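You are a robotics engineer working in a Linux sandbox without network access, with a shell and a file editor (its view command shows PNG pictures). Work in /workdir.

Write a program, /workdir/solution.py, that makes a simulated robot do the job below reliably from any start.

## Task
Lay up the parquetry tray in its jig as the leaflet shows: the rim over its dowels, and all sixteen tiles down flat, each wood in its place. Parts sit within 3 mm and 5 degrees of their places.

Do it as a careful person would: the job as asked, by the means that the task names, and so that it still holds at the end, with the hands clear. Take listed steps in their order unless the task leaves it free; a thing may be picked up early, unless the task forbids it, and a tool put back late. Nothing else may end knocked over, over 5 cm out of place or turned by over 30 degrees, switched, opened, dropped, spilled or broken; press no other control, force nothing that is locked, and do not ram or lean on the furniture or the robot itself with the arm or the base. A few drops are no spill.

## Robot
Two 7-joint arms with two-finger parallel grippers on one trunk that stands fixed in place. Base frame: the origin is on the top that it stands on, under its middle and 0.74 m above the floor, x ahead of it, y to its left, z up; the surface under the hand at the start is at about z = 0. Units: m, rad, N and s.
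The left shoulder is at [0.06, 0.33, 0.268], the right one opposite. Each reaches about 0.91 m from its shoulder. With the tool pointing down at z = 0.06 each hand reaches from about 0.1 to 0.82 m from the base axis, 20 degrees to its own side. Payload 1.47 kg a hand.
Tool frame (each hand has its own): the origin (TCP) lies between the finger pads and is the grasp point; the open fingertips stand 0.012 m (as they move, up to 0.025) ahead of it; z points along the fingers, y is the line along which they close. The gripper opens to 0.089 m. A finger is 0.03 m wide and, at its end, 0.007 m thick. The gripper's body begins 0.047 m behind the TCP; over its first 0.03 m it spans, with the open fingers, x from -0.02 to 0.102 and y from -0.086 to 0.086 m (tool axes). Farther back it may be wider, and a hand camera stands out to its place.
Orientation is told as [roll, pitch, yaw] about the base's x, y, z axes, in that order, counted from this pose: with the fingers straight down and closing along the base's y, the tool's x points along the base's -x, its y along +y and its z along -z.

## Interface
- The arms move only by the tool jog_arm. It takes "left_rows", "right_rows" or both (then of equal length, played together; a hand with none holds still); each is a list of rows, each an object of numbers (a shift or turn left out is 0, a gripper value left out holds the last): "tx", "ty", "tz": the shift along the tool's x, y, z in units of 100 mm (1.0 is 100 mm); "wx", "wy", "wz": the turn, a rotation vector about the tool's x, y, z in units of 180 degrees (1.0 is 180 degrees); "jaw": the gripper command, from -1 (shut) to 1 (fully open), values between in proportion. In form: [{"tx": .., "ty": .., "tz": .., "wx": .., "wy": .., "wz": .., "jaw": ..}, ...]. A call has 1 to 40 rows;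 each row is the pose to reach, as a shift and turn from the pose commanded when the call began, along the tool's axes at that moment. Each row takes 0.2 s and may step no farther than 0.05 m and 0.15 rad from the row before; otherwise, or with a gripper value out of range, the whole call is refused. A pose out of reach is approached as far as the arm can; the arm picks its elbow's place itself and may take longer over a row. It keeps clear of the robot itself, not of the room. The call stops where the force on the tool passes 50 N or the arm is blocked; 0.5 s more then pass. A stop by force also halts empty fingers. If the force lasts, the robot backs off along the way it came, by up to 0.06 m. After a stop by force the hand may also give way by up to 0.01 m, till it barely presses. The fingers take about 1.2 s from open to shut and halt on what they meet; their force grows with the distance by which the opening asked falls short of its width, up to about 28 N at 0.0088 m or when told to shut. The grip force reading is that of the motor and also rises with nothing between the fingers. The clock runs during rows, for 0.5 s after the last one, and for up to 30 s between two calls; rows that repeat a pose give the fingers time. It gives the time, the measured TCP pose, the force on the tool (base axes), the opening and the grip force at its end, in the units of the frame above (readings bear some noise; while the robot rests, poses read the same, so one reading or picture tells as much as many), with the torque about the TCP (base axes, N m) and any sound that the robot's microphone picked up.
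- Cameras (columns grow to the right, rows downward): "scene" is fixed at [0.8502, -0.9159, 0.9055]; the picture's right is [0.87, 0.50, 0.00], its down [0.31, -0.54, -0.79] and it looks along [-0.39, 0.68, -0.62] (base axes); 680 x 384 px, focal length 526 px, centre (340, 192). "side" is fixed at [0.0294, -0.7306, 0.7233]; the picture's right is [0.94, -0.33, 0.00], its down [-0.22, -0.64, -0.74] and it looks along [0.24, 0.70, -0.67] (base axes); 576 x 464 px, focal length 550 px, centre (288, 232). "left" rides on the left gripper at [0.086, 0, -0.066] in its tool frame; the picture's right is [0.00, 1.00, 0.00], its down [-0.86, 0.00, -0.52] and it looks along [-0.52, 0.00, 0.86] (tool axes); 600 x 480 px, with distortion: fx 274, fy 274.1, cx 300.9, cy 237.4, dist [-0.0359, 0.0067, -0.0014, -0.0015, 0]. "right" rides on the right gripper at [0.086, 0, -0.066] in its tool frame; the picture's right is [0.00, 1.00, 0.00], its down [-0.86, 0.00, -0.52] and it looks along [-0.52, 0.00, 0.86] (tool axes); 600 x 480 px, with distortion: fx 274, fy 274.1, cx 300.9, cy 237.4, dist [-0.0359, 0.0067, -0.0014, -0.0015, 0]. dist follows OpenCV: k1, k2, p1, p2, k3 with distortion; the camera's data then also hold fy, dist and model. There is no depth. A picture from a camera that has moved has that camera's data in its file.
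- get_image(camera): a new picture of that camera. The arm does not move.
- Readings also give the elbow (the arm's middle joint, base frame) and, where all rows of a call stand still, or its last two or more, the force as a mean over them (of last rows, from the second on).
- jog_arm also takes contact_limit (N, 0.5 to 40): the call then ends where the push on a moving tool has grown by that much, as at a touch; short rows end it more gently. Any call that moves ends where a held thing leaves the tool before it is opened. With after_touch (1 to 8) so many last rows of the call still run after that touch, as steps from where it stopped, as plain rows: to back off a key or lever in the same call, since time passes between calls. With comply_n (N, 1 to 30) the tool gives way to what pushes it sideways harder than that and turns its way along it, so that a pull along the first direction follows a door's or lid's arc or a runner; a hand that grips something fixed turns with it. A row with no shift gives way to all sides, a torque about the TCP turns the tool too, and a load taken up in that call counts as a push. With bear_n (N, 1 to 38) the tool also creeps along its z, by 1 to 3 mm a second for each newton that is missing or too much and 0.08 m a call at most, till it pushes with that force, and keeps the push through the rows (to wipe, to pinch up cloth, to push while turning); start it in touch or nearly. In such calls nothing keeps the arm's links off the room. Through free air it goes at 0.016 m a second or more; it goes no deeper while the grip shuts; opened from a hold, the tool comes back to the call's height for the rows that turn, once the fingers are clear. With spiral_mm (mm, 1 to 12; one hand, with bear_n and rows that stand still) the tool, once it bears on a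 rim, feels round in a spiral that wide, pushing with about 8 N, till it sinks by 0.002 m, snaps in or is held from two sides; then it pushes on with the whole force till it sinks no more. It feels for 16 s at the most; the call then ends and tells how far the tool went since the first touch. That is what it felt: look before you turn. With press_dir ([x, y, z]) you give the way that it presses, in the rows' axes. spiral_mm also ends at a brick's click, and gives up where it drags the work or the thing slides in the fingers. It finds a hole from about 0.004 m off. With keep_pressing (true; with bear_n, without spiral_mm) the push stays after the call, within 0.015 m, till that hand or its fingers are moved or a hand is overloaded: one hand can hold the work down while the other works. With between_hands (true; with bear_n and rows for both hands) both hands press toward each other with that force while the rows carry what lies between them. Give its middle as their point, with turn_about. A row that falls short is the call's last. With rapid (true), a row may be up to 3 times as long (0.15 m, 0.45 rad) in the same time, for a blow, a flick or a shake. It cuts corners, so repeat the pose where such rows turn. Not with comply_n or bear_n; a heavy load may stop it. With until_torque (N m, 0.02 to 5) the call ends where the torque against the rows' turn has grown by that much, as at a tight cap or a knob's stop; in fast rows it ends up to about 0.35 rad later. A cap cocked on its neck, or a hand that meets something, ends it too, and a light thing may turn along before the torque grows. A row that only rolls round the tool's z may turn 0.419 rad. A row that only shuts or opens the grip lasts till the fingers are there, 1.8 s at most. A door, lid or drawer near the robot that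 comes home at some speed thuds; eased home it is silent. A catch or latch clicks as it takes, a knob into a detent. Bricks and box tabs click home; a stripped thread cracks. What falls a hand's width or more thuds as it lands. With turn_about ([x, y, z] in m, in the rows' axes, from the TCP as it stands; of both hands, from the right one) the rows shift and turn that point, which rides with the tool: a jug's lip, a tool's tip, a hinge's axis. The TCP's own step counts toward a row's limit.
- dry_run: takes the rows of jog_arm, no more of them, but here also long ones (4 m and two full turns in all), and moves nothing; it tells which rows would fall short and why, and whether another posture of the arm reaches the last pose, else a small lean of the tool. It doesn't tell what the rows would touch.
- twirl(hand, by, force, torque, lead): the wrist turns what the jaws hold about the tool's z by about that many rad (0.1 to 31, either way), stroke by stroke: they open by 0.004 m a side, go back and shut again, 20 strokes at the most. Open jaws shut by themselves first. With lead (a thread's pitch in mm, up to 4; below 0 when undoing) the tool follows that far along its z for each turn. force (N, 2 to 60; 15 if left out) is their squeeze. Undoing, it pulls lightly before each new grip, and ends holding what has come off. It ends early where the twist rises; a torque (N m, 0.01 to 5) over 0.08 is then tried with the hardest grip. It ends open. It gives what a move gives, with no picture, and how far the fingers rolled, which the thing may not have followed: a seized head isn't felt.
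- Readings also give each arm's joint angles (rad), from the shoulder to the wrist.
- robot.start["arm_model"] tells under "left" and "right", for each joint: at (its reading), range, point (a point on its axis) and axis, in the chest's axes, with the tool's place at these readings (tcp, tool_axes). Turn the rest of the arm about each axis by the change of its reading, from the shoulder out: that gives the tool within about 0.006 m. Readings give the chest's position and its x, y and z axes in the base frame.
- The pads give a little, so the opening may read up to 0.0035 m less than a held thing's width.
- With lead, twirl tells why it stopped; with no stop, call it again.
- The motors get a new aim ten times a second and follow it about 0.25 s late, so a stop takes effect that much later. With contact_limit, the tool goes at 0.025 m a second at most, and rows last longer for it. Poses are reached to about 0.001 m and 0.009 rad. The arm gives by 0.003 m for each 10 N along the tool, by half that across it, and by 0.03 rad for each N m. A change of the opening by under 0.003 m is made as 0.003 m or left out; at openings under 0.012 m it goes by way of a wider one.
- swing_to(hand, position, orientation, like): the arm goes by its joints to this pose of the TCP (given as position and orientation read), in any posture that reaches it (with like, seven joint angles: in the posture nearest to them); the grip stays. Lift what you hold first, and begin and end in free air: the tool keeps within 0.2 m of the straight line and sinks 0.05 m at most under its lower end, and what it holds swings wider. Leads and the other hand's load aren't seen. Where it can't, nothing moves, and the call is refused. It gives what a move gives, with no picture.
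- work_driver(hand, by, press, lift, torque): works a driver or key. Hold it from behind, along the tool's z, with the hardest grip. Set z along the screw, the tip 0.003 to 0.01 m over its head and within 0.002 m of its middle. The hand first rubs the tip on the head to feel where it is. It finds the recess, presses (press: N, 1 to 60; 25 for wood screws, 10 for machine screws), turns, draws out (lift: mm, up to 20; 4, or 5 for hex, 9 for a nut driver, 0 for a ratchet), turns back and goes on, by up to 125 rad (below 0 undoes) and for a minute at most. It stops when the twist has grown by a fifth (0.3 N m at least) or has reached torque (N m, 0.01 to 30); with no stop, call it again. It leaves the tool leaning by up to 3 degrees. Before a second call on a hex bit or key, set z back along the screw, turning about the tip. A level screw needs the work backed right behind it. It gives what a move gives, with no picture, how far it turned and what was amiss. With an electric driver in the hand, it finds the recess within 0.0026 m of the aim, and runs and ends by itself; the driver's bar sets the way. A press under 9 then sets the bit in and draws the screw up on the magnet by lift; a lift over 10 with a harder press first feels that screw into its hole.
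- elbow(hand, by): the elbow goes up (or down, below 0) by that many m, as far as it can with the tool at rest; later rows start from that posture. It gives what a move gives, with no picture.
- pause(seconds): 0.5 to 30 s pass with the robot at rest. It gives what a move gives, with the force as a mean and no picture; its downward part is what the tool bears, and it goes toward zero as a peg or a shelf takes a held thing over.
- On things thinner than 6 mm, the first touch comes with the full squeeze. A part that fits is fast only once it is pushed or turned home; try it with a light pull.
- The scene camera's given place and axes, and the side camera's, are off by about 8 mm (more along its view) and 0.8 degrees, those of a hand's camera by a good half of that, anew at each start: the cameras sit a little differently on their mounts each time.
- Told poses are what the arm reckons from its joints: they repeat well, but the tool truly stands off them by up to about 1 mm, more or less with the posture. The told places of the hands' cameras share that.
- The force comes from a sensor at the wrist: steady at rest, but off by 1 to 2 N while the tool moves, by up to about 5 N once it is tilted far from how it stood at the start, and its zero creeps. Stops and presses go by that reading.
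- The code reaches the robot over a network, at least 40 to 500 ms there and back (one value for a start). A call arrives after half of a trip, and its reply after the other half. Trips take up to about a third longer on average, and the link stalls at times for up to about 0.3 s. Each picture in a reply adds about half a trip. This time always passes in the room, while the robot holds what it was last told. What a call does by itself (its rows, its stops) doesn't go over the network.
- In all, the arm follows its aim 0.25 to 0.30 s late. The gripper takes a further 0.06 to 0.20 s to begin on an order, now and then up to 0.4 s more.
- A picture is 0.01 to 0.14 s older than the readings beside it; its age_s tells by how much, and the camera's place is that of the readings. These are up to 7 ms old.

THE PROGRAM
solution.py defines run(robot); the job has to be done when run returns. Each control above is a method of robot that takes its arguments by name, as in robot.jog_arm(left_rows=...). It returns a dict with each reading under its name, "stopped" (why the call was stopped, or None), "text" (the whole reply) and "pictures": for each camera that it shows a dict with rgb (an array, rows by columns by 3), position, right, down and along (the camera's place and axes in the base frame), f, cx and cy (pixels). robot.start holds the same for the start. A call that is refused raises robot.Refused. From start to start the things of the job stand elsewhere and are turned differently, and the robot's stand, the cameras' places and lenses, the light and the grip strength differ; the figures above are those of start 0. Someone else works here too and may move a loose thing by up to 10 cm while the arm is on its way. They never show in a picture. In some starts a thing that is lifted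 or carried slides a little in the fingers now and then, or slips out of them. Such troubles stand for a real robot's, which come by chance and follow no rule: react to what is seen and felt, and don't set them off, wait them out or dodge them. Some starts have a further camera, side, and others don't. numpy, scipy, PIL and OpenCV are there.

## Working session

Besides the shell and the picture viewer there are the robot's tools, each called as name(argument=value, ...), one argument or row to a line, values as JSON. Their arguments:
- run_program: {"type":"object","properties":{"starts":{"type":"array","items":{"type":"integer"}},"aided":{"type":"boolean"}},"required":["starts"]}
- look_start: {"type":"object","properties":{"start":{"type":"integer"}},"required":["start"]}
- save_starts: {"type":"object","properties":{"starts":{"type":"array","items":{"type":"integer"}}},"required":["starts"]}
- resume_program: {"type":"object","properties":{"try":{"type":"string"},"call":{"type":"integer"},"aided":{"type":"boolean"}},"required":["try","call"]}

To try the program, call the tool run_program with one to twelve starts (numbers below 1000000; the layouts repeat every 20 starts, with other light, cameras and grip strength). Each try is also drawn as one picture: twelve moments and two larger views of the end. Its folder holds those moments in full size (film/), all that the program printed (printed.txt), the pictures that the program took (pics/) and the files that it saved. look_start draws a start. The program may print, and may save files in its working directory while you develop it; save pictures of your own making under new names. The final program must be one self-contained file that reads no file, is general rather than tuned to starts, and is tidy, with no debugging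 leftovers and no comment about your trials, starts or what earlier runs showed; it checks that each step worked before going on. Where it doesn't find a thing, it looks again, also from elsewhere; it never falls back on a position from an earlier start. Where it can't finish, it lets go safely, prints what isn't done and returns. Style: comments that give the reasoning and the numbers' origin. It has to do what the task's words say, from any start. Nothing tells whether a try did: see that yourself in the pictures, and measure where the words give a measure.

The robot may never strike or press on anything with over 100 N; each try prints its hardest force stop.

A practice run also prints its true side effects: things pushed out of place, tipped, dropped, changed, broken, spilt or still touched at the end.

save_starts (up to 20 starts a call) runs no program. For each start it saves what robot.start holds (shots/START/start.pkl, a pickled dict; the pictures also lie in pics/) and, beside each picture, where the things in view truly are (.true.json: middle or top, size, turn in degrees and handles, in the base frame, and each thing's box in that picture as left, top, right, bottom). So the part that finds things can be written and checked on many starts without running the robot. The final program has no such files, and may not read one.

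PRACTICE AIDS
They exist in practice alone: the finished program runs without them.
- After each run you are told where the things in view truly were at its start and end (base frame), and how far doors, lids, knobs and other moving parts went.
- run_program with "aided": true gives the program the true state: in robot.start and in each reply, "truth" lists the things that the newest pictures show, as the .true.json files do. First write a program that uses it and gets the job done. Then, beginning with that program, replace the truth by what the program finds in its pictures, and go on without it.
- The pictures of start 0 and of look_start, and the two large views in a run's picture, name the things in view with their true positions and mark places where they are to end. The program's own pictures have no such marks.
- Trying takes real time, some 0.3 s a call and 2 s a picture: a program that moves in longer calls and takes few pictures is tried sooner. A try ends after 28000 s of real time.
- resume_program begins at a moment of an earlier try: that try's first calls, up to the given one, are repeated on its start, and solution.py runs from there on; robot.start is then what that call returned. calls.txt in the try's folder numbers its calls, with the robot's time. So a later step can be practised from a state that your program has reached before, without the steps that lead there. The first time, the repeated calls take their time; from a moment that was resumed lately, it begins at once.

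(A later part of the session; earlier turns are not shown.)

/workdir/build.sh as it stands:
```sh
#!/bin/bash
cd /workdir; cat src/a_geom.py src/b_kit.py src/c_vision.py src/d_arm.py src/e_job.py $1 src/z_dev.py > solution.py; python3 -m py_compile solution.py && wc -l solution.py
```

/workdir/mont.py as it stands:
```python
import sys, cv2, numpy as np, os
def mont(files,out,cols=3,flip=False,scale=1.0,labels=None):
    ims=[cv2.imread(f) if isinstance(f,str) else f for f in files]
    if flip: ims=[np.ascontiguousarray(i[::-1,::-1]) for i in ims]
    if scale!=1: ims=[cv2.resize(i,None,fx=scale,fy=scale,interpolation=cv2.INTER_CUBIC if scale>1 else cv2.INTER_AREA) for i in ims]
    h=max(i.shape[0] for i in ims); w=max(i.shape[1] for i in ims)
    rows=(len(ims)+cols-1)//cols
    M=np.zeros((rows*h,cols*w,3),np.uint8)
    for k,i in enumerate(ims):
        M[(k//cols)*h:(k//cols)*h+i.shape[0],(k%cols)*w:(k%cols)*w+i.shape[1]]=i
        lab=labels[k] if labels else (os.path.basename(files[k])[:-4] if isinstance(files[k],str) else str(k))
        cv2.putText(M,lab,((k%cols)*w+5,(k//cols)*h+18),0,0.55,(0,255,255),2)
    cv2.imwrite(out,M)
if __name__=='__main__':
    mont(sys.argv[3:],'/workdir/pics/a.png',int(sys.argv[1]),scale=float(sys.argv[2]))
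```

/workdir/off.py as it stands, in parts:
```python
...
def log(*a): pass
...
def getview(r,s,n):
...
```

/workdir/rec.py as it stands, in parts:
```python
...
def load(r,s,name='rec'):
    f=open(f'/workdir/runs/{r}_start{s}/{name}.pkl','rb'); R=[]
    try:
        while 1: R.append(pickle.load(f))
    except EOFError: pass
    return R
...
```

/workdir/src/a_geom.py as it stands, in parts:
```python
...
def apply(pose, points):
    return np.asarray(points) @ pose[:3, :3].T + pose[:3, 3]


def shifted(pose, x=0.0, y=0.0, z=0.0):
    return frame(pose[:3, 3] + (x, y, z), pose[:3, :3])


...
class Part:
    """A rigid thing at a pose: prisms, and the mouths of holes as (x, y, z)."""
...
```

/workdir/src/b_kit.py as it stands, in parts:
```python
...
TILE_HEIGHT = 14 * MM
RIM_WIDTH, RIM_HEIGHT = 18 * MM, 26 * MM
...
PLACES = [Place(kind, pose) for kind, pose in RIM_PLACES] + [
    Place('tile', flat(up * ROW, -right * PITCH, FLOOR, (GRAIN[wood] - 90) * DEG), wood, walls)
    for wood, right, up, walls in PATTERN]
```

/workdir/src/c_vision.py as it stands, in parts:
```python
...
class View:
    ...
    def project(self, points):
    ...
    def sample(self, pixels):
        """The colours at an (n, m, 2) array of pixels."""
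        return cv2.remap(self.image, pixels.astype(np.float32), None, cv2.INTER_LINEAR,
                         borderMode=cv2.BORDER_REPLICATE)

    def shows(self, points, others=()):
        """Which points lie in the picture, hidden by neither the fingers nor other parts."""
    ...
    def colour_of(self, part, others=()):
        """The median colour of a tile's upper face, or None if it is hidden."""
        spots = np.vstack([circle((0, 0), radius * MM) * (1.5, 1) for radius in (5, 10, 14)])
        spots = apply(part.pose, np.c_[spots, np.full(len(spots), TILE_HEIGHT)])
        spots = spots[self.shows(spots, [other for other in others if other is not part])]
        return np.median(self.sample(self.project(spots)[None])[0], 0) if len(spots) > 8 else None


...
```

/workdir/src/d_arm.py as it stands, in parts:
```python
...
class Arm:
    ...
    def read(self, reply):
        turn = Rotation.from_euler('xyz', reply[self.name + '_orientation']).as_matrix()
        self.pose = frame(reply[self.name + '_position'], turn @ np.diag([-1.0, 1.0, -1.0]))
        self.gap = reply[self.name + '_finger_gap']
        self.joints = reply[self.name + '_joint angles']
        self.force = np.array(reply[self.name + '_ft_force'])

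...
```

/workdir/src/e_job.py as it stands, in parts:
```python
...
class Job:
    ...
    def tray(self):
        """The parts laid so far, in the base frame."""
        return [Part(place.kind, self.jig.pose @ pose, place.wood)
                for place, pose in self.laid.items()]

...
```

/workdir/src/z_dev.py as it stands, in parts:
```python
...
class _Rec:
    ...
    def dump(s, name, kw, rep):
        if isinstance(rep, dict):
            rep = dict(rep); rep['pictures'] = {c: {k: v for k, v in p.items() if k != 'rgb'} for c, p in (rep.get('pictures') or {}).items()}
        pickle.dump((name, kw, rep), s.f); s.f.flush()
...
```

```bash
cd /workdir; cat ed.py lg.sh tl.sh sp.py rec.py off.py mkres.py src/x_state.py; ls runs | tail -30; cat t7.py | head -60
```

```text
def sub(f,a,b,n=1):
    f='/workdir/src/'+f; s=open(f).read(); assert s.count(a)>=1,('missing',a[:60]); assert n==0 or s.count(a)==n,('count',s.count(a),a[:60]); open(f,'w').write(s.replace(a,b))
def between(f,a,b,new):
    f='/workdir/src/'+f; s=open(f).read(); assert s.count(a)==1,('count',s.count(a),a[:60]); i=s.index(a); j=s.index(b,i+len(a)) if b else len(s); open(f,'w').write(s[:i]+new+s[j:])
#!/bin/bash
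# lg.sh run start [from-call] [to-call]
grep -v "  look" /workdir/runs/$1_start$2/log.txt | grep -E '^ *[0-9]+ +[0-9.]+ ' | awk -v a=${3:-0} -v b=${4:-99999} '$1>=a && $1<=b' | sed -E 's/ +/ /g; s/\[ /[/g; s/ \]/]/g; s/hand would fall short//; s/\(1 is at the shoulder\)//' | cut -c1-${W:-150} | grep -vE "${X:-^$}"
#!/bin/bash
# one line per placement
./lg.sh $1 $2 $3 $4 | grep -vE " PIC |calibrated| dry | jig [0-9]|truth${H:+|in hand}" | sed -E 's/^ ?([0-9]+) [0-9.]+ == (...)[a-z]* [a-z]+ at (\(.*\)).*/@\1 \2\3/; s/^ ?[0-9]+ [0-9.]+ //; s/hover (.)[a-z]+ [a-z]+ (\[[^]]*\]).*/\1\2/; s/gripped.*//; s/in hand ([0-9.]+) \[([^ ]+) [^ ]+ ([^ ]+) [^ ]+ ([^ ]+) .*/h\1 \2 \3 \4/; s/down (T|F)[a-z]+ \[[^ ]+ [^ ]+ ([^ ]+)\].*/d\1\2/; s/close (T|F)[a-z]+ ([0-9]+)\.00 ([^ ]+).*/c\1\2:\3/; s/pushed (T|F)[a-z]+ ([^ ]+).*/p\1\2/; s/(tile|rim) seen/S/; s/STOPPED stopped in row [0-9]+ \([a-z]+ hand\): (.{0,22}).*/STOP \1/' | paste -sd' ' | sed 's/ \?@/\n/g; s/  */ /g'
# sp.py run start cols scale pic numbers...  (program pictures by order, 1-based)
import sys,glob,cv2
from mont import mont
r,s,c,sc=sys.argv[1:5]; F=sorted(f for f in glob.glob(f'/workdir/runs/{r}_start{s}/pics/*.png') if '/000_' not in f)
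N=[int(x) for x in sys.argv[5:]]
mont([cv2.imread(F[n-1 if n>0 else n])[:420] for n in N],'/workdir/pics/a.png',int(c),scale=float(sc),labels=[str(n) for n in N])
import pickle,sys
def load(r,s,name='rec'):
    f=open(f'/workdir/runs/{r}_start{s}/{name}.pkl','rb'); R=[]
    try:
        while 1: R.append(pickle.load(f))
    except EOFError: pass
    return R
if __name__=='__main__':
    R=load(sys.argv[1],sys.argv[2])
    for i in range(int(sys.argv[3]),min(int(sys.argv[4])+1,len(R))):
        n,kw,rep=R[i]; h='left' if 'left_rows' in kw or kw.get('hand')=='left' else 'right'
        if n in('dry_run','get_image') or isinstance(rep,str): print(i,n,rep if isinstance(rep,str) else rep['text'][:100] if n=='dry_run' else ''); continue
        rows=kw.get(h+'_rows',[{}])
        print(i,n,h,len(rows),{k:round(v,3) for k,v in rows[-1].items() if abs(v)>2e-3},{k:v for k,v in kw.items() if 'rows' not in k and k!='press_dir'},rep[h+'_position'],rep[h+'_ft_force'],rep[h+'_finger_gap'],(rep['stopped'] or '')[:70], rep[h+'_joint angles'] if len(sys.argv)>5 else '')
# offline helpers: views(run,start) -> list of (snap, View)
import pickle,glob,json,sys,os,time
exec(open('/workdir/solution.py').read().split('# ---- dev shim')[0])
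def log(*a): pass
from rec import load
from mont import mont
np.set_printoptions(precision=2,suppress=True,linewidth=200)
class _A: pass
def getview(r,s,n):
    sn=load(r,s,'snap'); sn=sn[n-1 if n>0 else n]; F=sorted(f for f in glob.glob(f'/workdir/runs/{r}_start{s}/pics/*.png') if '/000_' not in f)
    f=F[n-1 if n>0 else n]; p=json.load(open(f[:-4]+'.json')); p['rgb']=cv2.imread(f)[...,::-1]
    a=_A(); a.pose,a.gap,a.mount,a.table,a.name=sn['pose'],sn['gap'],sn['mount'],sn['table'],sn['arm']
    v=View(p,a); v.raw=p['rgb']
    j=Job.__new__(Job); j.jig=sn['jig'] is not None and Part('jig',sn['jig']) or None; j.leaflet=Part('leaflet',sn['leaflet']) if sn['leaflet'] is not None else None
    j.laid={PLACES[k]:p for k,p in sn['laid'].items()}; j.loose=[Part(*x) for x in sn['loose']]; j.bare=np.zeros(GRID.shape[:2],bool); j.wanted=None
    for p in j.loose: p.range=0.3; p.score=0.8
    return j,v
def draw(v,parts,others,k=2,window=3):
    im=cv2.resize(v.raw[:420,:,::-1],None,fx=k,fy=k,interpolation=cv2.INTER_CUBIC)
    for p in parts:
        pts,sl,e,w=v.edge_errors(p,others,window)
        if not len(pts): continue
        for px,ee,ww in zip(v.project(pts),e,w):
            c=(255,0,0) if ww==0 else (0,200,0) if abs(ee)<0.6 else (0,255,255) if abs(ee)<1.2 else (0,0,255)
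            cv2.circle(im,tuple(((px+.5)*k*16-8).astype(int)),24,c,-1,cv2.LINE_AA,4)
    return im
# mkres.py run start call  -> src/x_state.py : state at the last picture up to that call
import sys,pickle,base64,zlib,numpy as np
from rec import load
r,s,c=sys.argv[1],sys.argv[2],int(sys.argv[3])
S=[x for x in load(r,s,'snap') if x['n']<=c]; last=S[-1]; nxt=[x for x in load(r,s,'snap') if x['n']>c]
st=dict(last); st['arms']={x['arm']:(x['mount'],x['table']) for x in load(r,s,'snap')}
if nxt and len(sys.argv)>4: st['laid']=nxt[0]['laid']
st['model']=load(r,s)[0][2].get('arm_model') or pickle.load(open(f'shots/{int(s)%20}/start.pkl','rb'))['arm_model']
b=base64.b64encode(zlib.compress(pickle.dumps(st))).decode()
open('src/x_state.py','w').write(f'''
import pickle as _p, base64 as _b, zlib as _z
_ST = _p.loads(_z.decompress(_b.b64decode("{b}")))
_ainit = Arm.__init__
def _arm_init(s, robot, name):
    robot.start.setdefault('arm_model', _ST['model']); _ainit(s, robot, name)
Arm.__init__ = _arm_init
def _prepare(self):
    for a in self.arms: a.mount, a.table = _ST['arms'][a.name]; a.parked = apart(a.pose, a.home()) < 0.01
    self.jig = Part('jig', _ST['jig']); self.leaflet = None if _ST['leaflet'] is None else Part('leaflet', _ST['leaflet'])
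    self.laid = {{PLACES[k]: p for k, p in _ST['laid'].items()}}; self.loose = [Part(*x) for x in _ST['loose']]
    for p in self.loose: p.range, p.score = 0.3, 0.8
    if 'bare' in _ST: self.bare = np.unpackbits(_ST['bare']).reshape(self.bare.shape).astype(bool)
Job.prepare = _prepare
''')
print(last['n'],len(st['laid']),len(st['loose']))

import pickle as _p, base64 as _b, zlib as _z
_ST = _p.loads(_z.decompress(_b.b64decode("eJzNWHs4VFsbdxm5RDcUR3RBcsQpVHLslpK20pGK8jmVhqaGM4PGTKSUrlKTxEZ0Ocqliy6kdNFYLknlUGHcKpckMi5dnBTi22NmT1dM3+l7nrP+mGfN+/7etX/vu97f2s/agaSIbHWJvhGATWZLemK2zmxpMoOOsWUY7uupTIxN8vbyoWDs0Z4suvcmIxc3LwbFiM6iMd3JDAZ5E8ZWdGFQ3Lw8fZgMlhsTC8cD+5AYW9ZzrQASjtlK7MasJF2xIGwpNtlW0pZkS9qDUeXYMmuZm7wp/CCpdWZY8F6BX5otaYHZ2dkt7MVH34+tBBNzDbYKVEHvpwSk8YAiN1HrbW816Lbobin3MALzdVlSMXJlAMvwP1SP25vrKh8z0nhwxwm5kuRNdFBR2LGsLiEdkg1TNH5zXQO0FBere4VToc1hp9Wve9ug27YKZJPTNSAx4HgJMJwGW3o92RtDQaxhjZLGho1sGboXy5OJUWWpCvw0qYqfJ6mC085R25/coWcOHlmajsZW8ODjLEaiTmwNnBXfNeLh1cvAvMZ8VE9vGzDo0XthcHc6bButkC6/3xGEpS1vCklzBYGkGRrnLRxhmM4pyI/T4ynrh63ggcign/f6Ol2EYtGWYZJdaZRv8JTG/4zEN8D04wZQVb9VfkX15ySryOmaVp2JhlaCUni4rx8w8zfs3He9eGaO+eNm6OzQha1xTu97nknO5mbcWWpZVQws8/rsYEmIABe6egyJka8xe75C4/245Pmg6WHjbYcGyQzpFtfckfkaGURG+yaRfab4ms4WK3NZGoW8jkYZeI+IiC/XaDt123ZmcK3ILrtSxWRS4iELIR5KjNvNW3It5Iu4l+Bz3GBDyJREI7uvxXAl2kr0x3Xk51L59k4FfsVSONY4LNWLDSYa/ftZPnq/1eMmM1wsodhK9pfD3K8ZilYUMoQE8/8rQ6nvYNiPyr6uYTttecCFtOx+GHwnQ+n/pYZfrPRVDYUM+83oexiy2DI0L/4bYhX+/iAx3b95xHyUmeKi3cUzFJpBwIID97ilVbBdwosxcz/GeZwTpMZbW0XYgZIQV23+fJL+i1iOOd34aDirDNyY6iUDJp1AjnBrQ4/cDEcIKtoXd5ssdI3liEOZPcSXTPNkMfHXEdV5ILK+nuMDrA2eA5PSrssnlRugcXrzEcnbNzgTPqSlyrrkEnbgJ8TNe6JpMTnjAQf6GoaOu8oFHQ5pNnJpDxC0J9Uejk4XkW04ZPETr1g5QxyyVPJgLLdWz9iuLF0NIhNcnCR7eNDTzSjO8mIW4pNJSXh+vpywAwJnWhnV+eKnHM68sQ2OK2oKQWhFXQ2yIBnpiXmXY3zjjoilbVtYir61xg9iOTIvaKvN9RpgFOY/7FcbHtyVpDjJvGwHJ6l+7GTnwieEHRC4Bvda+0kRJ5C4DdMi0u4WgoWHSq6kDYvmvLpkHVZEjeEQT98brL1js0o2ItbGy9DJ3niDDsY16+VqORPnGhA15k/Nk9t5EKv0HhK8PQrpdB1/k5VQTNgBgdP1d9YxNlnAuXKrbEqH5n3gOyplrF/SHs59M4eW4COYqKI6K5NypquWiNWkVN/BWLoteWmbalQGrDtnH7hY3AIzKsuusrkYh22p2l2gnUnYAYFb3GGtVdQYxlGL9h2d4ncPSLQXZshOiUaqyoMNb2kHiyq68VH0H7fflYvHctB9D1NNt1CbWwOG62asaDzIg4u21FyzCz/DSTE1aT58pRyMENgBgfOcvrFQcXkCZ5bu1qF5S7igfc7x+3IuF5F2e1oabU2kiOWqhCP+tdt6xdr3wWvZqJ+fS/WuAlbzGrjak5rhHcO9jgu1D3OsaRfuSKkXgbkCOyBw6a9C710ffZjzANxRSZErBfaZbUtvOcYiZWbTXFwO7BSxpGe0na5bPUksDbGHuFEpDMamQdsTW5l+Rqm+Gv5VGNCMZPAge7P929gOH0RfU/Vh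a2IxENoBgXttv+XZnutxnDOGgfrvegohFt8eYe50Eom3yTSUPhsiIvtuTVHyopJG8TZ+UJZGMVfkRmiVQfYNRvGL0hbYpnuS6hl1FVnHLctVicgDQjsgcJF+necyp3sgwebFmSv/KoBr83wjm2T/RPxDrxt42KaJRARYEaF7R3J/kIg2FQRdnnLhIby2qp1tktUKg9JI/vfDMhBHY+c51jfzgdAOCFy06Q6KBeUxMifs7cGaJi7c96pN4S/DCo7aLl4Jg1woYrksOy4qOWOieIfnoLXsXkm/qzu/BL7uKDqh7twKHeAwU8uuFESqbrX81IRa8EpgBwTu4Yc9ByrfhiGt5axmmkIRXDGt1cFuqg+ypUD66OmQSyKWXYvMwnaqirnjg0pd6fwumxHLquGrn7helxt4sDE7e2VyFORs3FW4//W9J0BoBwQuNCL2d3vz80hK3qn3cl2FUKtAt+OZ6U0OXb2+PZFyWdSXz+8pLLct6vlBfXl/1lk6c28trDQsrGy51QSNF1k6Lwo/zUkmdVYexQ8koR0QuDJOZPmrKQmc+qQb1yydufBp3OIsnd5A5EiS4fX9KskilisSrIPUXd/8oL48Ra7a9+BOJeSGpOmOHtEC030fJ+UNYSCK57tXqx0pBkI7IHAK6csBnRHBCfA/1qtxlgtPI5eXLl4VgUw0v4Y1BfmIWMoYr8+Zb/BavGNz0B0vjVGTsGvOh6XNDpqp5m0wIOdWSMXW40je39HLtN3LQYnADsqFOF7WnIKWD/LIDuld8RNXFkDbLXKjtrr7IzFbEJ0zucdEfan5vnnFE4NmsWtJYZPIDLoP/+aE36Eo6/q/6ol3fWJ1UbWdqtaDN5VHt3O38eD41D8UJq+qgeTt2k4Bv14GjpuN6S/w6yrm0Ol57uEGkOM6M+c23Rme25l6sF7ZDu7Lvnh0N0YHvl7y8aPwOJZvdPLjbTwgdaxeKVHqvFgX9n9yUfd4rGGVFGxkxe0x67uo7xF9zvlndfk3fMj4kR8w9mAs/vebtRTaJ63Dn0mRmfwLDQraDLAKS79IFDap25tomW9FYW3gqyl6iTNRS8my211FPqUoLK9TVbowm4aCTnREvv7q42gmicN6SqJtpOBVJ3uu77sb8VfLlPOad0h/byhqKZxQ+qwSxst7s1SrUUuJTdxncTv1KP1j4dnC1uEWqfWopbz1Tck4z18GwnYGuTdPeUbBrZWBC9ZtdukHi7P09nL3ZBIswYVrS3i7ta6hgKvFn41DiQ2giOGGF5Jm+A8PjUJBzXSwpeUQFQV3r45xeqpOEbgx/1r0gspmFFTnkrZ7SbijoKBuWUdhxRjB4kWjynzUuu1RUDohcinHYgb+lNFBBlKKC8Vyl854yhtrZYiC4igd5rKQN/ji2QdXTv47h8I/IfzcfYgcCcofJ/Dlpzk2+dEmUuW5KKjtUr3i05T6RQkqjVJuGd9zQmHdfIXERb/sRGF927FLhsOWC9w1097FhhrWoKAxnx/Ow1vE4ngzTPldUAKeWZtp6QlXHHcmfGhNVTEKL6HWuK1MGH1l6HC99Kko4C1sf1k+7wEKLV1/K3p1plvgNidyFE0I5hT2EB+a+1pKX5bBgkFhSzPdvLEvqhOxfYjOk19QcMWgOIesbElhyzO9vGguZD+KqEJEPVBgcubnqY7GZNEDBTREVgIHP3UTfz6ZiFiyiLMIF5qHhKSEhIBcuw9JOgai4EZ9leo9WizO0s/QDPX6GQUf4oMXzdsyDYUnYua4WNdcQcEbGZVfO/SU0UzpjLnOrW7jKR5SgnX+xSrzGPqRokhDcGCJ9eNOSz+c93THHBSW0HNLzfb8B9cFvws3C1WQyW8+JQ0UFq3ukyDuXqJeKOviLXBXZPJaOq168K476hvzh30KLpIAaLMtP0ws95ODfbpFYXTjbH7tUZClbGkXfzoLz1DlY4ZfCwx8KjBYuvHO5VlOI1DQ8vbDhF6jBV9keF37JP/pKDjZp3cb/CDGFdDVQBdE18WD+ruaqih4MZt/2uAZxir39aMgusGU1LSQjbuf8s+GBTdQWPaoPaj7uo4wuk+dSni0BPXR/nMb+hHYN1rXQ1OQISEuj3FE+4rKEiPF0sUPBRSG8l8FGvIUjwkfqyISFSTk87lqBhbVQMxYLJbRfwHcPGsS")))
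_ainit = Arm.__init__
def _arm_init(s, robot, name):
    robot.start.setdefault('arm_model', _ST['model']); _ainit(s, robot, name)
Arm.__init__ = _arm_init
def _prepare(self):
    for a in self.arms: a.mount, a.table = _ST['arms'][a.name]; a.parked = apart(a.pose, a.home()) < 0.01
    self.jig = Part('jig', _ST['jig']); self.leaflet = None if _ST['leaflet'] is None else Part('leaflet', _ST['leaflet'])
    self.laid = {PLACES[k]: p for k, p in _ST['laid'].items()}; self.loose = [Part(*x) for x in _ST['loose']]
    for p in self.loose: p.range, p.score = 0.3, 0.8
    if 'bare' in _ST: self.bare = np.unpackbits(_ST['bare']).reshape(self.bare.shape).astype(bool)
Job.prepare = _prepare
006_start4
007_start0
007_start4
007_start7
008_start0
008_start7
009_start4
010_start0
010_start4
011_start4
012_start0
012_start1
012_start2
012_start3
012_start4
012_start5
013_start1
013_start3
013_start5
013_start7
013_start8
013_start9
014_start1
014_start14
014_start3
014_start5
014_start8
014_start9
015_start14
015_start3
from off import *
for r,s in [('014',x) for x in '1389']+[('015','3'),('015','14')]:
    R=load(r,s); last=None
    for i,(n,kw,rep) in enumerate(R):
        if n!='jog_arm' or isinstance(rep,str): continue
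        h='left' if 'left_rows' in kw else 'right'; sh=np.array([.06,.33 if h=='left' else -.33])
        T=frame(rep[h+'_position'],Rotation.from_euler('xyz',rep[h+'_orientation']).as_matrix()@np.diag([-1.,1,-1]))
        P=apply(T,hand_points(rep[h+'_finger_gap'])); d=np.linalg.norm(P[:,:2]-sh,axis=1); k=d.argmin()
        bad='meet' in rep['text'] or 'blocked' in rep['text']
        if (d[k]<0.092 or bad and d[k]<.12) and (last is None or abs(last-d[k])>0.002): print(s,i,'%.0f'%(d[k]/MM),'z%.0f'%(P[k,2]/MM),'BAD' if bad else '',end=' | '); last=d[k]
    print()
```

View /workdir/pics/a.png

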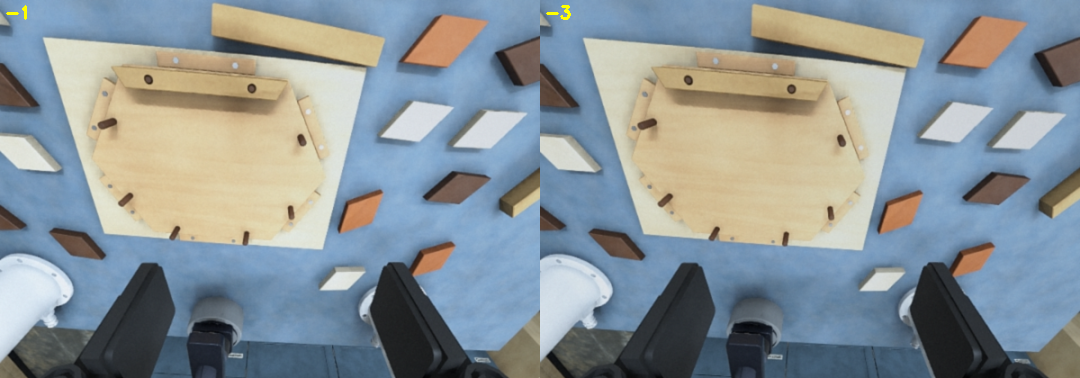

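View /workdir/start0/pics/000_scene.png

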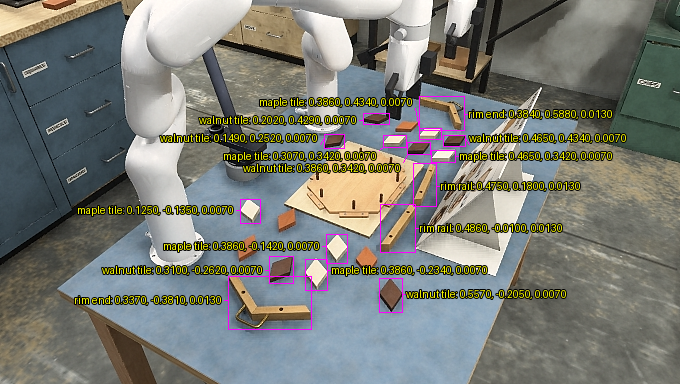

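```bash
cd /workdir; ./tl.sh 014 9; ls runs/014_start9; ls runs/014_start9/film; cat kin.py | head -40
```

```text
loose cccceemmmmmmrrwwwwww (array([0.56, 0.01]), 0)
33 rim(96, 0) r[528.96 -117.03] h0.97 -0.08 0. 0.34 h1.00 -0.03 -0.07 2.31 dT0.3 S 0.90 [-0.55 -0.37 0. 0. -0. 5.82]
49 rim(-96, 0) r[459.82 106.13] h0.93 -0.17 -0.14 0. h0.95 0.11 -0.77 1.96 dT-0.16 S 0.62 [0.29 0.17 -0. -0. 0. 2.83]
62 rim(0, 146) l[420.01 500.25] h1.00 0.46 -0.01 -0.19 h1.00 0.62 -0.09 -11.8 dT0.11 S 0.71 [1.62 -1.17 0. -0. 0. -16.79]
78 rim(0, -146) r[223.09 -518.15] h0.77 0.08 0.06 -0.14 h0.93 0.16 0.28 -16.22 dT0.22 S 0.94 [0.43 0.13 -0. -0. -0. 1.02]
92 map(-65, 62) r[385.95 -242.17] h0.72 -0.68 0.03 0.17 h0.95 -0.6 -1.31 29.61 dF-0.18 cT3:4.24 pT3.21 S 0.97 [-1.74 0.34] 0.00 maple
113 map(-22, 88) r[386.3 -345.99] h0.80 -1.04 0.01 0.13 h0.87 -1.41 0.07 19.04 dF-1.12 cT3:3.93 cT7:7.79 S 1.00 [-2.34 -0.23] -0.06 maple
128 wal(22, 88) r[465.53 -364.79] h0.89 -1.38 -0.02 0.04 h0.87 -1.32 -0.23 4.8 dF-0.58 cT3:3.29 cT3:2.74 S 0.77 [-2. 1.04] 1.45 walnut
143 wal(65, 62) r[306.56 -334.05] h0.72 0.77 -0.03 -0.25 h0.98 -1.04 -0.64 31.55 cT3:3.93 dF-0.53 pT3.61 S 0.90 [0.29 1.29] 0.54 walnut
167 map(-65, 12) l[465.19 241.52] h0.72 0.76 0.03 0.3 h0.95 0.81 -1.75 41.71 dF0.51 cT3:3.16 cT3:4.68 S 0.98 [-1.36 0.48] -0.25 maple
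184 che(0, 50) l[302.7 -219.24] h0.75 -0.21 0.02 0.07 h0.88 -0.61 1.38 -26.46 dF0.5 cF3:5.42 cF7:10.74 S 0.76 [0.28 0.43] 0.16 cherry
201 wal(-22, 12) l[511.35 357.92] h0.75 0.34 0.03 0.06 h0.88 -0.72 1.44 -15.38 dF-0.66 cT3:4.96 cF3:5.46 S 0.82 [-1.94 2.13] 0.29 walnut
217 map(22, 12) l[386.33 333.82] h0.62 0.37 0.05 0.21 h0.93 -0.46 2.96 -45.56 dF-0.28 cF3:6.76 cF7:9.87 S 0.86 [-0.64 2.16] -0.17 maple
234 wal(65, 12) l[385.92 241.89] h0.73 0.41 0.05 0.09 h0.82 -0.44 1.86 -21.72 cT3:4.64 dF-0.05 cF3:4.59 cT0:0.98 S 1.00 [-0.19 1.28] 0.38 walnut
253 che(43, -25) r[464.52 -241.75] h0.95 -0.14 -0.02 -0.19 h1.00 -0.6 0.98 -21.07 dF0.11 cF3:6.01 cT7:9.29 S 0.95 [-0.37 1.85] 0.33 cherry
271 che(-43, -25) l[283.6 359.24] h0.65 -0.27 0.03 0.04 h0.88 -0.12 1.11 -29.06 dF-0.12 cF3:5.37 cF7:10.77 S 0.88 [0.7 1.32] -1.76 cherry
289 wal(-65, -62) l[118.1 130.19] h0.91 -0.23 0.01 -0.03 h0.91 -0.08 0.14 -8.55 cT3:3.55 dF-0.12 pT3.64 S 1.00 [-1.93 0.02] -0.22 walnut
312 map(65, -62) l[316.15 216.22] h0.71 -0.11 0.06 0.03 h0.95 0.3 0.47 -21.96 cT3:2.94 dF0.23 pT3.04 S 1.00 [1.24 -0.07] 0.32 maple
335 che(0, -100) r[200.17 -339.92] detour [370. -360.] 30.00 h0.86 -0.54 -0.04 -0.11 h0.86 0.53 -1.7 13.21 r[371.21 -360.22] h1.00 0.77 -0.01 -0.15 h0.93 -0.1 1.48 -24.62 dF0.1 pT3.14 S 1.00 [2.89 -0.9] -0.25 cherry
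370 map(-22, -62) r[178.83 -248.62] detour [370. -240.] 25.00 h0.91 -0.95 0. 0.28 h0.91 -0.44 -0.93 13.27 r[370.7 -239.77] h0.95 -0.69 0.01 0.09 h0.90 -0.79 -0.12 7.55 dF0.19 cT0:0.99 cT0:1.21 S 1.00 [-0.43 -1.36] 0.50 maple
397 wal(22, -62) l[165.52 277.94] detour [330. 320.] 30.00 h0.96 0.13 0.05 0.5 h0.91 0.08 -0.09 11.91 l[328.92 320.48] l[329.01 320.65] h0.98 0.05 0.01 -0.04 h0.98 0.06 0.67 -17.47 dF-1.71 S 1.00 [-1.64 0.94] -0.37 walnut
calls.txt
film
film.png
log.txt
pics
printed.txt
rec.pkl
snap.pkl
solution.py
00_0s.png
01_22s.png
02_57s.png
03_94s.png
04_120s.png
05_157s.png
06_208s.png
07_260s.png
08_324s.png
09_405s.png
10_526s.png
11_650s.png
import numpy as np, pickle
from scipy.spatial.transform import Rotation as Rot
R0=np.diag([-1.,1,-1])
def rot(rpy): return Rot.from_euler('xyz',rpy).as_matrix()@R0
def expm(w):
    t=np.linalg.norm(w)
    if t<1e-12: return np.eye(3)
    k=w/t; K=np.array([[0,-k[2],k[1]],[k[2],0,-k[0]],[-k[1],k[0],0]])
    return np.eye(3)+np.sin(t)*K+(1-np.cos(t))*K@K
class Kin:
    def __init__(s,start,h):
        m=start['arm_model'][h]; c=np.array(start['chest position'])
        s.at=np.array(m['at']); s.P=np.array(m['point'])+c; s.A=np.array(m['axis']); s.A/=np.linalg.norm(s.A,axis=1)[:,None]
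        s.tcp=np.array(m['tcp'])+c; s.R=np.array(m['tool_axes']).T; s.lim=np.array(m['range'])
    def fk(s,q):
        R=np.eye(3); t=np.zeros(3); P=[];A=[]
        for i in range(7):
            P.append(R@s.P[i]+t); A.append(R@s.A[i])
            Ri=expm(s.A[i]*(q[i]-s.at[i])); t=t+R@(s.P[i]-Ri@s.P[i]); R=R@Ri
        return R@s.tcp+t,R@s.R,np.array(P),np.array(A)
    def ik(s,q,p,R,it=20,W=np.ones(7)):
        q=q.copy()
        for _ in range(it):
            p0,R0_,P,A=s.fk(q)
            e=np.r_[p-p0,Rot.from_matrix(R@R0_.T).as_rotvec()]
            if np.abs(e).max()<1e-5: break
            J=np.vstack([np.cross(A,p0-P).T,A.T])*W
            q+=W*(J.T@np.linalg.solve(J@J.T+1e-6*np.eye(6),e))
        return q
if __name__=='__main__':
    import re
    np.set_printoptions(precision=3,suppress=True,linewidth=200)
    st=pickle.load(open('shots/4/start.pkl','rb'))
    for h in('left','right'):
        K=Kin(st,h); p,R,P,A=K.fk(np.zeros(7)); print(h,p,R,P,A,sep='\n')
    K=Kin(st,'right'); q=K.at.copy(); p=np.array(st['right_position']); o=np.zeros(3)
    for l in open('runs/004_start4/printed.txt'):
        if not l.startswith('right go'): continue
        b=re.findall(r'\[(.*?)\]',l); v=[np.array([float(x) for x in re.split('[ ,]+',t.strip())]) for t in b]
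        for f in np.linspace(0,1,30)[1:]: q=K.ik(q,p+f*(v[0]-p),rot(o+f*(v[1]-o)))
```

```bash
cd /workdir; cat src/x_drag.py; grep -l drag runs/*/solution.py | head; for f in $(grep -l "drag" runs/*/log.txt runs/*/printed.txt 2>/dev/null); do echo $f; grep drag $f | head -12 | cut -c1-170; done
```

```text
def _exp(self):
    self.prepare()
    arm = self.arms[0]
    tile = min((p for p in self.loose if p.wood == 'walnut'), key=lambda p: np.linalg.norm(p.pose[:2, 3] - (0.386, self.jig.pose[1, 3] + 0.24)))
    grip = min((g for c, g in grips_of('tile', 2.5 * MM) if c == 0), key=lambda g: arm.effort(tile.pose @ g) + arm.effort(flat(0.31, 0.05, 0, yaw_of(tile.pose)) @ g))
    self.go(arm, hover(tile.pose @ grip), 0.057); tile.range = 9; self.note(arm.look())
    arm.follow(arm.line(shifted(tile.pose @ grip, z=0.02))); arm.feel(tile.pose @ grip); arm.set_gap(0.033)
    tile.pose = flat(*self.jig.pose[:2, 3], FLOOR, yaw_of(tile.pose))
    self.go(arm, hover(tile.pose @ grip)); arm.follow(arm.line(shifted(tile.pose @ grip, z=0.006))); arm.feel(shifted(tile.pose @ grip, z=-0.003)); arm.set_gap(0.05)
    arm.follow(arm.rise()); self.loose.remove(tile)
    def locate(guess):
        view = arm.look(); best = []
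        for k in np.linspace(0, 1, 9):
            for yaw in (0, 0.2, -0.2):
                t = Part('tile', shifted(tile.pose, *(guess * k)) @ flat(yaw=yaw)); best.append((fit(t, view, [], windows=(10, 7, 5, 3, 2, 2)), t.pose))
        q, p = max(best, key=lambda b: b[0]); return q, p
    q, tile.pose = locate(np.zeros(3))
    sg = 1
    for bear, step, gap, ang, off in [(4, 8, 0, 0, 0), (4, 8, 0, 0, 0), (4, 8, 0, 90, 0), (4, 8, 0, 90, 0), (4, 3, 0, 0, 0), (4, 3, 0, 0, 0), (8, 8, 0, 0, 0), (8, 8, 0, 0, 0), (8, 8, 0, 90, 0), (8, 8, 0, 90, 0),
                                      (14, 8, 0, 0, 0), (14, 8, 0, 0, 0), (8, 8, 16, 0, 0), (8, 8, 16, 0, 0), (8, 8, 0, 0, 5), (8, 8, 0, 0, -5), (8, 16, 0, 45, 0), (8, 16, 0, 45, 0), (2, 8, 0, 0, 0), (2, 8, 0, 0, 0)]:
        hd = yaw_of(tile.pose @ grip); way = sg * 0.035 * np.array([np.cos(hd + ang * DEG), np.sin(hd + ang * DEG), 0]); sg = -sg
        p = flat(*tile.pose[:2, 3], FLOOR + TILE_HEIGHT + tip_ahead(gap * MM), hd) @ frame((0, off * MM, 0), DOWN)
        arm.follow(arm.line(shifted(p, z=0.008)), gap * MM); arm.set_gap(gap * MM); arm.feel(shifted(p, z=-0.004), 3)
        a = arm.aim; arm.jog([a] * 3 + arm.line(shifted(a, *way), step * MM), bear_n=bear); f = arm.force.copy(); dz = arm.pose[2, 3] - p[2, 3]
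        arm.follow(arm.rise() + arm.line(hover(arm.aim) @ flat(-0.03), start=hover(arm.aim)))
        q, new = locate(way); d = new[:3, 3] - tile.pose[:3, 3]
        log('DRAG', bear, step, gap, ang, off, 'q', q, 'lag', (way - d) @ unit(way) / MM, 'side', np.cross(unit(way), d)[2] / MM, 'turn', wrap(yaw_of(new) - yaw_of(tile.pose), np.pi) / DEG, 'F', f @ unit(way), f[2], 'dz', dz / MM)
        tile.pose = new
    # look at the fingers from the side
    other = self.arms[1]
    self.travel(arm, flat(0.33, 0.06, 0.2, -90 * DEG) @ frame(axes=DOWN), 0.043)
    for k, (hd, x, y) in enumerate(((0, 0.22, -0.02),)):
        pass
    self.robot.get_image(camera='side'); self.robot.get_image(camera='scene')
Job.run = _exp
```

```bash
cd /workdir; cat > t8.py <<'E'
from rec import load
import numpy as np
for r,s in [('013','7'),('013','8'),('014','8'),('008','7'),('007','7')]:
    try: R=load(r,s)
    except Exception as e: print(r,s,e); continue
    for i,(n,kw,rep) in enumerate(R):
        if n=='jog_arm' and isinstance(rep,dict) and rep['stopped'] and 'left the tool' in rep['stopped']:
            h='left' if 'left_rows' in kw else 'right'
            print(r,s,i,rep['time_s'],rep['stopped'][:90],len(kw[h+'_rows']),R[i-1][2][h+'_position'],rep[h+'_position'],rep[h+'_finger_gap'], [k for k in rep if 'sound' in k], rep['text'][-150:].replace('\n',' '))
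E
python3 t8.py; ./tl.sh 014 8 | cut -c1-260
```

```text
013 7 54 101.2 stopped in row 7 (left hand): the held thing left the tool; the commanded pose is now the  11 [0.4857, -0.1105, 0.0327] [0.3454, -0.0767, 0.0952] 0.0 [] 001, 0.0], [0.0001, 1.0, 0.0], [0.0, 0.0, 1.0]] stopped in row 7 (left hand): the held thing left the tool; the commanded pose is now the measured one
014 8 275 538.7 stopped in row 6 (right hand): the held thing left the tool; the commanded pose is now the 14 [0.2991, -0.3339, 0.0319] [0.3069, -0.2951, 0.0949] 0.0333 [] 01, 0.0], [0.0001, 1.0, 0.0], [0.0, 0.0, 1.0]] stopped in row 6 (right hand): the held thing left the tool; the commanded pose is now the measured one
014 8 432 811.8 stopped in row 12 (left hand): the held thing left the tool; the commanded pose is now the 12 [0.249, 0.1602, 0.0316] [0.3314, -0.1631, 0.0942] 0.0328 [] 01, 0.0], [0.0001, 1.0, 0.0], [0.0, 0.0, 1.0]] stopped in row 12 (left hand): the held thing left the tool; the commanded pose is now the measured one
008 7 54 103.1 stopped in row 6 (left hand): the held thing left the tool; the commanded pose is now the  11 [0.4857, -0.1105, 0.0329] [0.4084, -0.0965, 0.0948] 0.0 [] 001, 0.0], [0.0001, 1.0, 0.0], [0.0, 0.0, 1.0]] stopped in row 6 (left hand): the held thing left the tool; the commanded pose is now the measured one
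loose cccceemmmmmmrrwwwwww (array([0.54, -0.11]), -1)
33 rim(96, 0) l[476.7 -4.76] h0.97 0.85 0.01 -0.67 h0.95 0.86 0.13 -4.19 dT0.29 S 0.83 [0.5 -0.69 -0. -0. 0. 1.54]
47 rim(-96, 0) r[480.65 -208.28] h0.97 -0.5 -0.09 -0.47 h1.00 -0.32 -0.5 -2.83 dT24.29 STOP it sank and bears agai spiral [-0.65 -1.68 -0.61] [0. 0.5 1.3] S 0.93 [1.21 -0.36 0. 0. 0. 7.55]
64 rim(0, 146) r[240.36 -591.6] h0.97 -0.09 0.02 0.33 h0.94 -0.24 0.19 2.57 dT0.47 S 0.91 [-0.55 -0.88 0. 0. 0. 2.16]
79 rim(0, -146) l[296.92 382.28] h0.93 -0.04 -0.15 0.08 h0.96 -0.1 -0.41 1.82 dF-0.45 S 0.83 [0.59 -0.91 -0. 0. -0. -3.23]
94 map(-65, 62) l[464.81 141.31] h0.57 1.61 0.03 -0.05 h0.93 2.05 1.9 -73.72 dF-0.56 cT3:3.74 pT3.59 S 1.00 [-0.99 2.29] -0.57 maple
116 map(-22, 88) l[306.43 128.93] h0.66 1.2 -0.01 -0.04 h0.95 -1.52 1.06 107.47 dF-0.49 cT3:5.07 cT7:8.75 S 0.88 [-1.76 -0.23] 0.49 maple
131 wal(22, 88) l[483.92 246.88] h0.73 -0.83 0.04 0.15 h0.73 -1.57 1.18 -5.16 dF0.25 cT3:4.07 cT3:3.57 S 0.88 [-1.12 1.07] 0.41 walnut
146 wal(65, 62) l[385.2 141.78] h0.78 0.2 0.03 -0.01 h0.91 -0.86 0.86 -0.08 cT3:2.16 dF0.03 pF3.73 S 1.00 [-0.09 1.54] 0.66 walnut
169 map(-65, 12) l[386.01 233.23] h0.72 -0.32 0.01 0.06 h0.85 -0.35 -0.73 18.63 dF-0.47 cT3:5.02 cT3:5.46 S 0.67 [-1.56 0.16] -0.92 maple
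184 che(0, 50) l[280.1 232.92] h0.70 -0.67 0.02 0.06 h0.93 -0.94 1.3 -26.27 dF-0.23 cT3:4.43 cF7:10.19 S 0.80 [-0.66 0.43] -0.96 cherry
200 wal(-22, 12) l[183.71 111.36] h0.72 -0.87 0.03 0.14 h0.90 -1.16 0.69 -4.2 dF0.2 cF3:5.68 cT3:4.68 S 0.76 [-1.09 2.04] -0.82 walnut
216 map(22, 12) r[385.9 -433.87] h0.64 2.34 0.06 0.25 h0.80 -0.78 4.44 -30.19 dF0.14 cT3:5.46 cT7:8.49 S 1.00 [-1.4 -0.86] 0.50 maple
233 wal(65, 12) r[474.97 -449.16] h0.82 -1.13 0.02 -0.02 h0.89 -1.08 0.55 -16.59 cT3:2.63 dF0.27 cF3:5.80 cT0:1.44 S 1.00 [-1.35 2.07] 1.24 walnut
252 che(43, -25) r[464.24 -343.17] h0.87 0.58 -0.01 -0.17 h1.00 0.68 0.28 -12.46 dF-0.18 cF3:5.21 cT7:9.86 S 1.00 [-0.81 2.4] 0.12 cherry
268 che(-43, -25) r[299.55 -334.36] STOP the held thing left th TROUBLE stopped in row 6 (right hand): the held thing left the tool; the commanded pose is now the measured one
280 che(-43, -25) r[310.44 -321.85] h0.75 -0.77 0. 0.06 h0.97 -0.5 0.86 -26.13 dF-0.48 cT3:3.68 cT7:9.12 S 0.95 [-0.39 2.17] -0.76 cherry
295 wal(-65, -62) r[306.5 -434.21] h0.98 -0.26 0.04 0.23 h0.95 -0.62 0.1 9.28 cT3:3.81 dF-0.54 pT3.54 S 1.00 [-1.09 0.72] -0.69 walnut
319 map(65, -62) r[385.7 -342.53] h0.78 -0.21 0. 0.08 h0.90 -0.03 0.68 -16.29 cT3:4.16 dF-0.19 pT2.13 S 1.00 [1.32 0.14] 0.55 maple
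342 che(0, -100) r[211.36 -440.85] h0.74 0.72 0.03 0.27 h0.64 -0.44 0.82 3.66 dF-0.24 pT3.32 S 1.00 [3. -0.43] 0.00 cherry
362 map(-22, -62) r[193.94 -339.99] detour [330. -400.] 30.00 h0.48 2.31 0.01 0.04 h0.47 2.47 -0.43 -44.04 TROUBLE the part is not in the fingers as it should be h0.67 3.26 0.03 0.05 h0.66 1.73 2.24 24.26
376 map(-22, -62) r[191.19 -338.23] detour [330. -400.] 30.00 h0.79 -0.05 -0.01 0.09 h0.91 0.33 -1.09 16.69 r[328.96 -400.27] r[328.92 -399.85] h0.76 -0.79 0.04 0.18 h0.95 -1.13 1.67 -32.88 dF0.18 cF0:2.16 cT0:0.17 S 0.84 [-0.17 -0.7] 0.80 maple
407 wal(22, -62) l[155.29 228.97] detour [250. 160.] 30.00 h0.91 -0.95 0.02 0.31 h0.84 -0.98 -0.11 9.77 l[248.73 159.55] l[248.95 159.96] STOP the held thing left th TROUBLE stopped in row 12 (left hand): the held thing left the tool; the commanded pose is now
437 wal(22, -62) TROUBLE no part for it is to be seen
```

```bash
cd /workdir; grep -h DRAG runs/*/log.txt runs/*/printed.txt 2>/dev/null | cut -c1-150 | head -24; python3 - <<'E'
import pickle,json,glob,numpy as np
st=pickle.load(open('shots/3/start.pkl','rb')); print(st.keys())
print(open(glob.glob('shots/3/pics/*scene.true.json')[0]).read()[:600])
E
```

```text
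  49  106.9 DRAG 4 8 0 0 0 q 1.00 lag 25.43 side 1.79 turn 0.27 F -2.31 4.00 dz 0.20
  55  114.7 DRAG 4 8 0 0 0 q 1.00 lag 24.56 side -1.70 turn -0.28 F -1.99 4.80 dz 0.10
  61  122.8 DRAG 4 8 0 90 0 q 0.96 lag 28.19 side -2.36 turn 3.34 F -0.70 -0.10 dz -0.80
  67  130.8 DRAG 4 8 0 90 0 q 1.00 lag 25.62 side 2.06 turn 1.45 F 1.18 6.00 dz 0.10
  73  140.2 DRAG 4 3 0 0 0 q 1.00 lag 7.42 side 0.16 turn 0.02 F -1.89 3.50 dz 0.20
  79  149.4 DRAG 4 3 0 0 0 q 0.98 lag 9.82 side -2.24 turn -0.21 F -2.01 4.40 dz 0.40
  86  158.6 DRAG 8 8 0 0 0 q 1.00 lag 25.38 side 1.51 turn -0.03 F -4.40 8.80 dz 0.00
  93  167.3 DRAG 8 8 0 0 0 q 1.00 lag 24.94 side -1.39 turn -0.76 F -2.98 7.10 dz 0.20
 100  176.6 DRAG 8 8 0 90 0 q 1.00 lag 18.87 side -1.96 turn 0.11 F -3.56 9.20 dz 0.20
 107  185.7 DRAG 8 8 0 90 0 q 1.00 lag 20.87 side 2.19 turn 0.66 F -3.07 7.70 dz 0.30
 114  194.7 DRAG 14 8 0 0 0 q 1.00 lag 22.89 side 1.60 turn -0.28 F -5.78 13.20 dz 0.40
 121  203.7 DRAG 14 8 0 0 0 q 1.00 lag 24.06 side -2.27 turn -0.14 F -4.63 11.80 dz 0.20
 128  213.1 DRAG 8 8 16 0 0 q 1.00 lag 20.08 side 0.37 turn -0.33 F -4.19 8.40 dz 0.29
 134  220.8 DRAG 8 8 16 0 0 q 1.00 lag 28.68 side -0.07 turn -0.62 F 1.03 -0.10 dz 0.39
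 141  229.8 DRAG 8 8 0 0 5 q 0.98 lag 23.18 side 1.02 turn -0.42 F -4.16 9.20 dz 0.50
 148  238.6 DRAG 8 8 0 0 -5 q 1.00 lag 20.88 side -1.53 turn -0.68 F -3.80 8.40 dz 0.10
 155  247.2 DRAG 8 16 0 45 0 q 0.96 lag 27.23 side 0.48 turn -1.31 F -4.40 8.60 dz 0.20
 162  255.6 DRAG 8 16 0 45 0 q 1.00 lag 24.90 side 0.24 turn -1.14 F -2.89 7.80 dz 0.20
 168  263.6 DRAG 2 8 0 0 0 q 1.00 lag 26.40 side 0.89 turn -0.58 F -1.30 2.60 dz 0.20
 174  271.4 DRAG 2 8 0 0 0 q 1.00 lag 26.19 side -1.01 turn 0.08 F -1.40 2.50 dz 0.30
dict_keys(['stopped', 'text', 'time_s', 'left_position', 'left_orientation', 'left_ft_force', 'left_ft_torque', 'left_finger_gap', 'left_gripper_force', 'left_joint angles', 'left_elbow', 'right_position', 'right_orientation', 'right_ft_force', 'right_ft_torque', 'right_finger_gap', 'right_gripper_force', 'right_joint angles', 'right_elbow', 'chest position', 'chest axes', 'pictures', 'arm_model'])
{"time_s": 0.0, "things": [{"name": "rim rail", "centre": [0.491, -0.015, 0.013], "size": [0.17, 0.018, 0.026], "yaw": -85.0, "tilt": 0, "foot_top_z": [0.0, 0.026], "box": [415, 205, 466, 246]}, {"name": "rim end", "centre": [0.31, -0.594, 0.013], "size": [0.09, 0.209, 0.026], "yaw": -99.0, "tilt": 0, "foot_top_z": [0.0, 0.026], "box": [141, 248, 203, 329]}, {"name": "rim rail", "centre": [0.486, -0.21, 0.013], "size": [0.17, 0.018, 0.026], "yaw": -90.0, "tilt": 0, "foot_top_z": [0.0, 0.026], "box": [342, 238, 406, 283]}, {"name": "rim end", "centre": [0.347, 0.401, 0.013], "size": [0.09, 0.20
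```

```bash
cd /workdir; ./build.sh; cat > col2.py <<'E'
from off import *
def look(c,v):
    r,g,b=c=np.log((c+4)/(v.arm.table+4)); return np.array([c.mean(),r-g,r-b])
D=collections.defaultdict(list)
for r,s in [('014',x) for x in '13589']+[('012',x) for x in '024']+[('013','7')]:
    S=load(r,s,'snap'); per=collections.defaultdict(list)
    for n in range(13,len(S)+1,2):
        try: j,v=getview(r,s,n)
        except Exception as e: break
        if np.linalg.norm(v.tool[:2,3]-j.jig.pose[:2,3])>0.13 or (0.015<v.gap<0.044): continue
        k=len(j.laid)
        for i,p in enumerate(PLACES):
            part=Part(p.kind,j.jig.pose@p.pose)
            if p.kind=='tile':
                if i==k: continue
                name=p.wood if i<k else 'floor'
                if i>k: part.pose=shifted(part.pose,z=-TILE_HEIGHT)
                c=v.colour_of(part,j.tray() if i>k else [x for x in j.tray() if x.kind!='tile'])
            elif i<k:
                name='rim'; P=apply(part.pose,np.array([np.r_[pr.outline.mean(0)+(pr.outline[1]-pr.outline[0])*t,RIM_HEIGHT] for pr in part.prisms for t in np.linspace(-.3,.3,12)])); P=P[v.shows(P)]
                c=np.median(v.sample(v.project(P)[None])[0],0) if len(P)>8 else None
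            else: continue
            if c is not None: D[name].append(look(c,v)); per[name].append(look(c,v))
    print(r,s,{k:np.median(x,0) for k,x in sorted(per.items()) if k in('floor','rim','maple')})
for k,x in D.items(): x=np.array(x); print(k,len(x),np.median(x,0),np.percentile(x,1,0),np.percentile(x,99,0))
pickle.dump(dict(D),open('/tmp/cols.pkl','wb'))
E
python3 col2.py
```

```text
1406 solution.pyTraceback (most recent call last):
  File "/workdir/col2.py", line 10, in <module>
    if np.linalg.norm(v.tool[:2,3]-j.jig.pose[:2,3])>0.13 or (0.015<v.gap<0.044): continue
                                                                    ^^^^^
AttributeError: 'View' object has no attribute 'gap'
```

```bash
cd /workdir; sed -i 's/v\.gap<0.044/v.arm.gap<0.044/; s/0.015<v.gap/0.015<v.arm.gap/' col2.py; sed -i 's/^def getview(r,s,n):/import functools\nload=functools.lru_cache(4)(load)\ndef getview(r,s,n):/' off.py; python3 col2.py
```

```text
014 1 {'floor': array([0.13, 0.36, 0.8 ], dtype=float32), 'maple': array([0.38, 0.23, 0.49], dtype=float32), 'rim': array([0.06, 0.36, 0.88], dtype=float32)}
014 3 {'floor': array([0.16, 0.37, 0.8 ], dtype=float32), 'maple': array([0.38, 0.24, 0.49], dtype=float32), 'rim': array([0.  , 0.38, 0.91], dtype=float32)}
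014 5 {'floor': array([0.27, 0.34, 0.74], dtype=float32), 'maple': array([0.34, 0.23, 0.47], dtype=float32), 'rim': array([-0.15,  0.37,  0.92], dtype=float32)}
014 8 {'floor': array([0.15, 0.35, 0.76], dtype=float32), 'maple': array([0.34, 0.22, 0.47], dtype=float32), 'rim': array([0.01, 0.36, 0.87], dtype=float32)}
014 9 {'floor': array([0.21, 0.33, 0.75], dtype=float32), 'maple': array([0.35, 0.2 , 0.43], dtype=float32), 'rim': array([0.05, 0.37, 0.91], dtype=float32)}
012 0 {'floor': array([0.16, 0.35, 0.78], dtype=float32), 'maple': array([0.31, 0.23, 0.49], dtype=float32), 'rim': array([0.09, 0.36, 0.88], dtype=float32)}
012 2 {'floor': array([0.13, 0.37, 0.79], dtype=float32), 'maple': array([0.38, 0.22, 0.48], dtype=float32), 'rim': array([0.04, 0.36, 0.88], dtype=float32)}
012 4 {'floor': array([0.18, 0.35, 0.76], dtype=float32), 'maple': array([0.35, 0.2 , 0.45], dtype=float32), 'rim': array([0.05, 0.36, 0.88], dtype=float32)}
013 7 {'floor': array([0.23, 0.32, 0.73], dtype=float32), 'rim': array([0.09, 0.36, 0.85], dtype=float32)}
rim 121 [0.05 0.36 0.88] [-0.27  0.3   0.77] [0.23 0.39 0.96]
maple 109 [0.36 0.22 0.47] [0.04 0.14 0.3 ] [0.52 0.25 0.53]
floor 425 [0.17 0.35 0.77] [-0.24  0.22  0.59] [0.35 0.41 0.87]
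walnut 70 [-0.65  0.46  0.79] [-0.93  0.38  0.62] [-0.14  0.66  1.2 ]
cherry 42 [-0.19  0.63  1.18] [-0.4   0.56  1.01] [-0.04  0.67  1.31]
```

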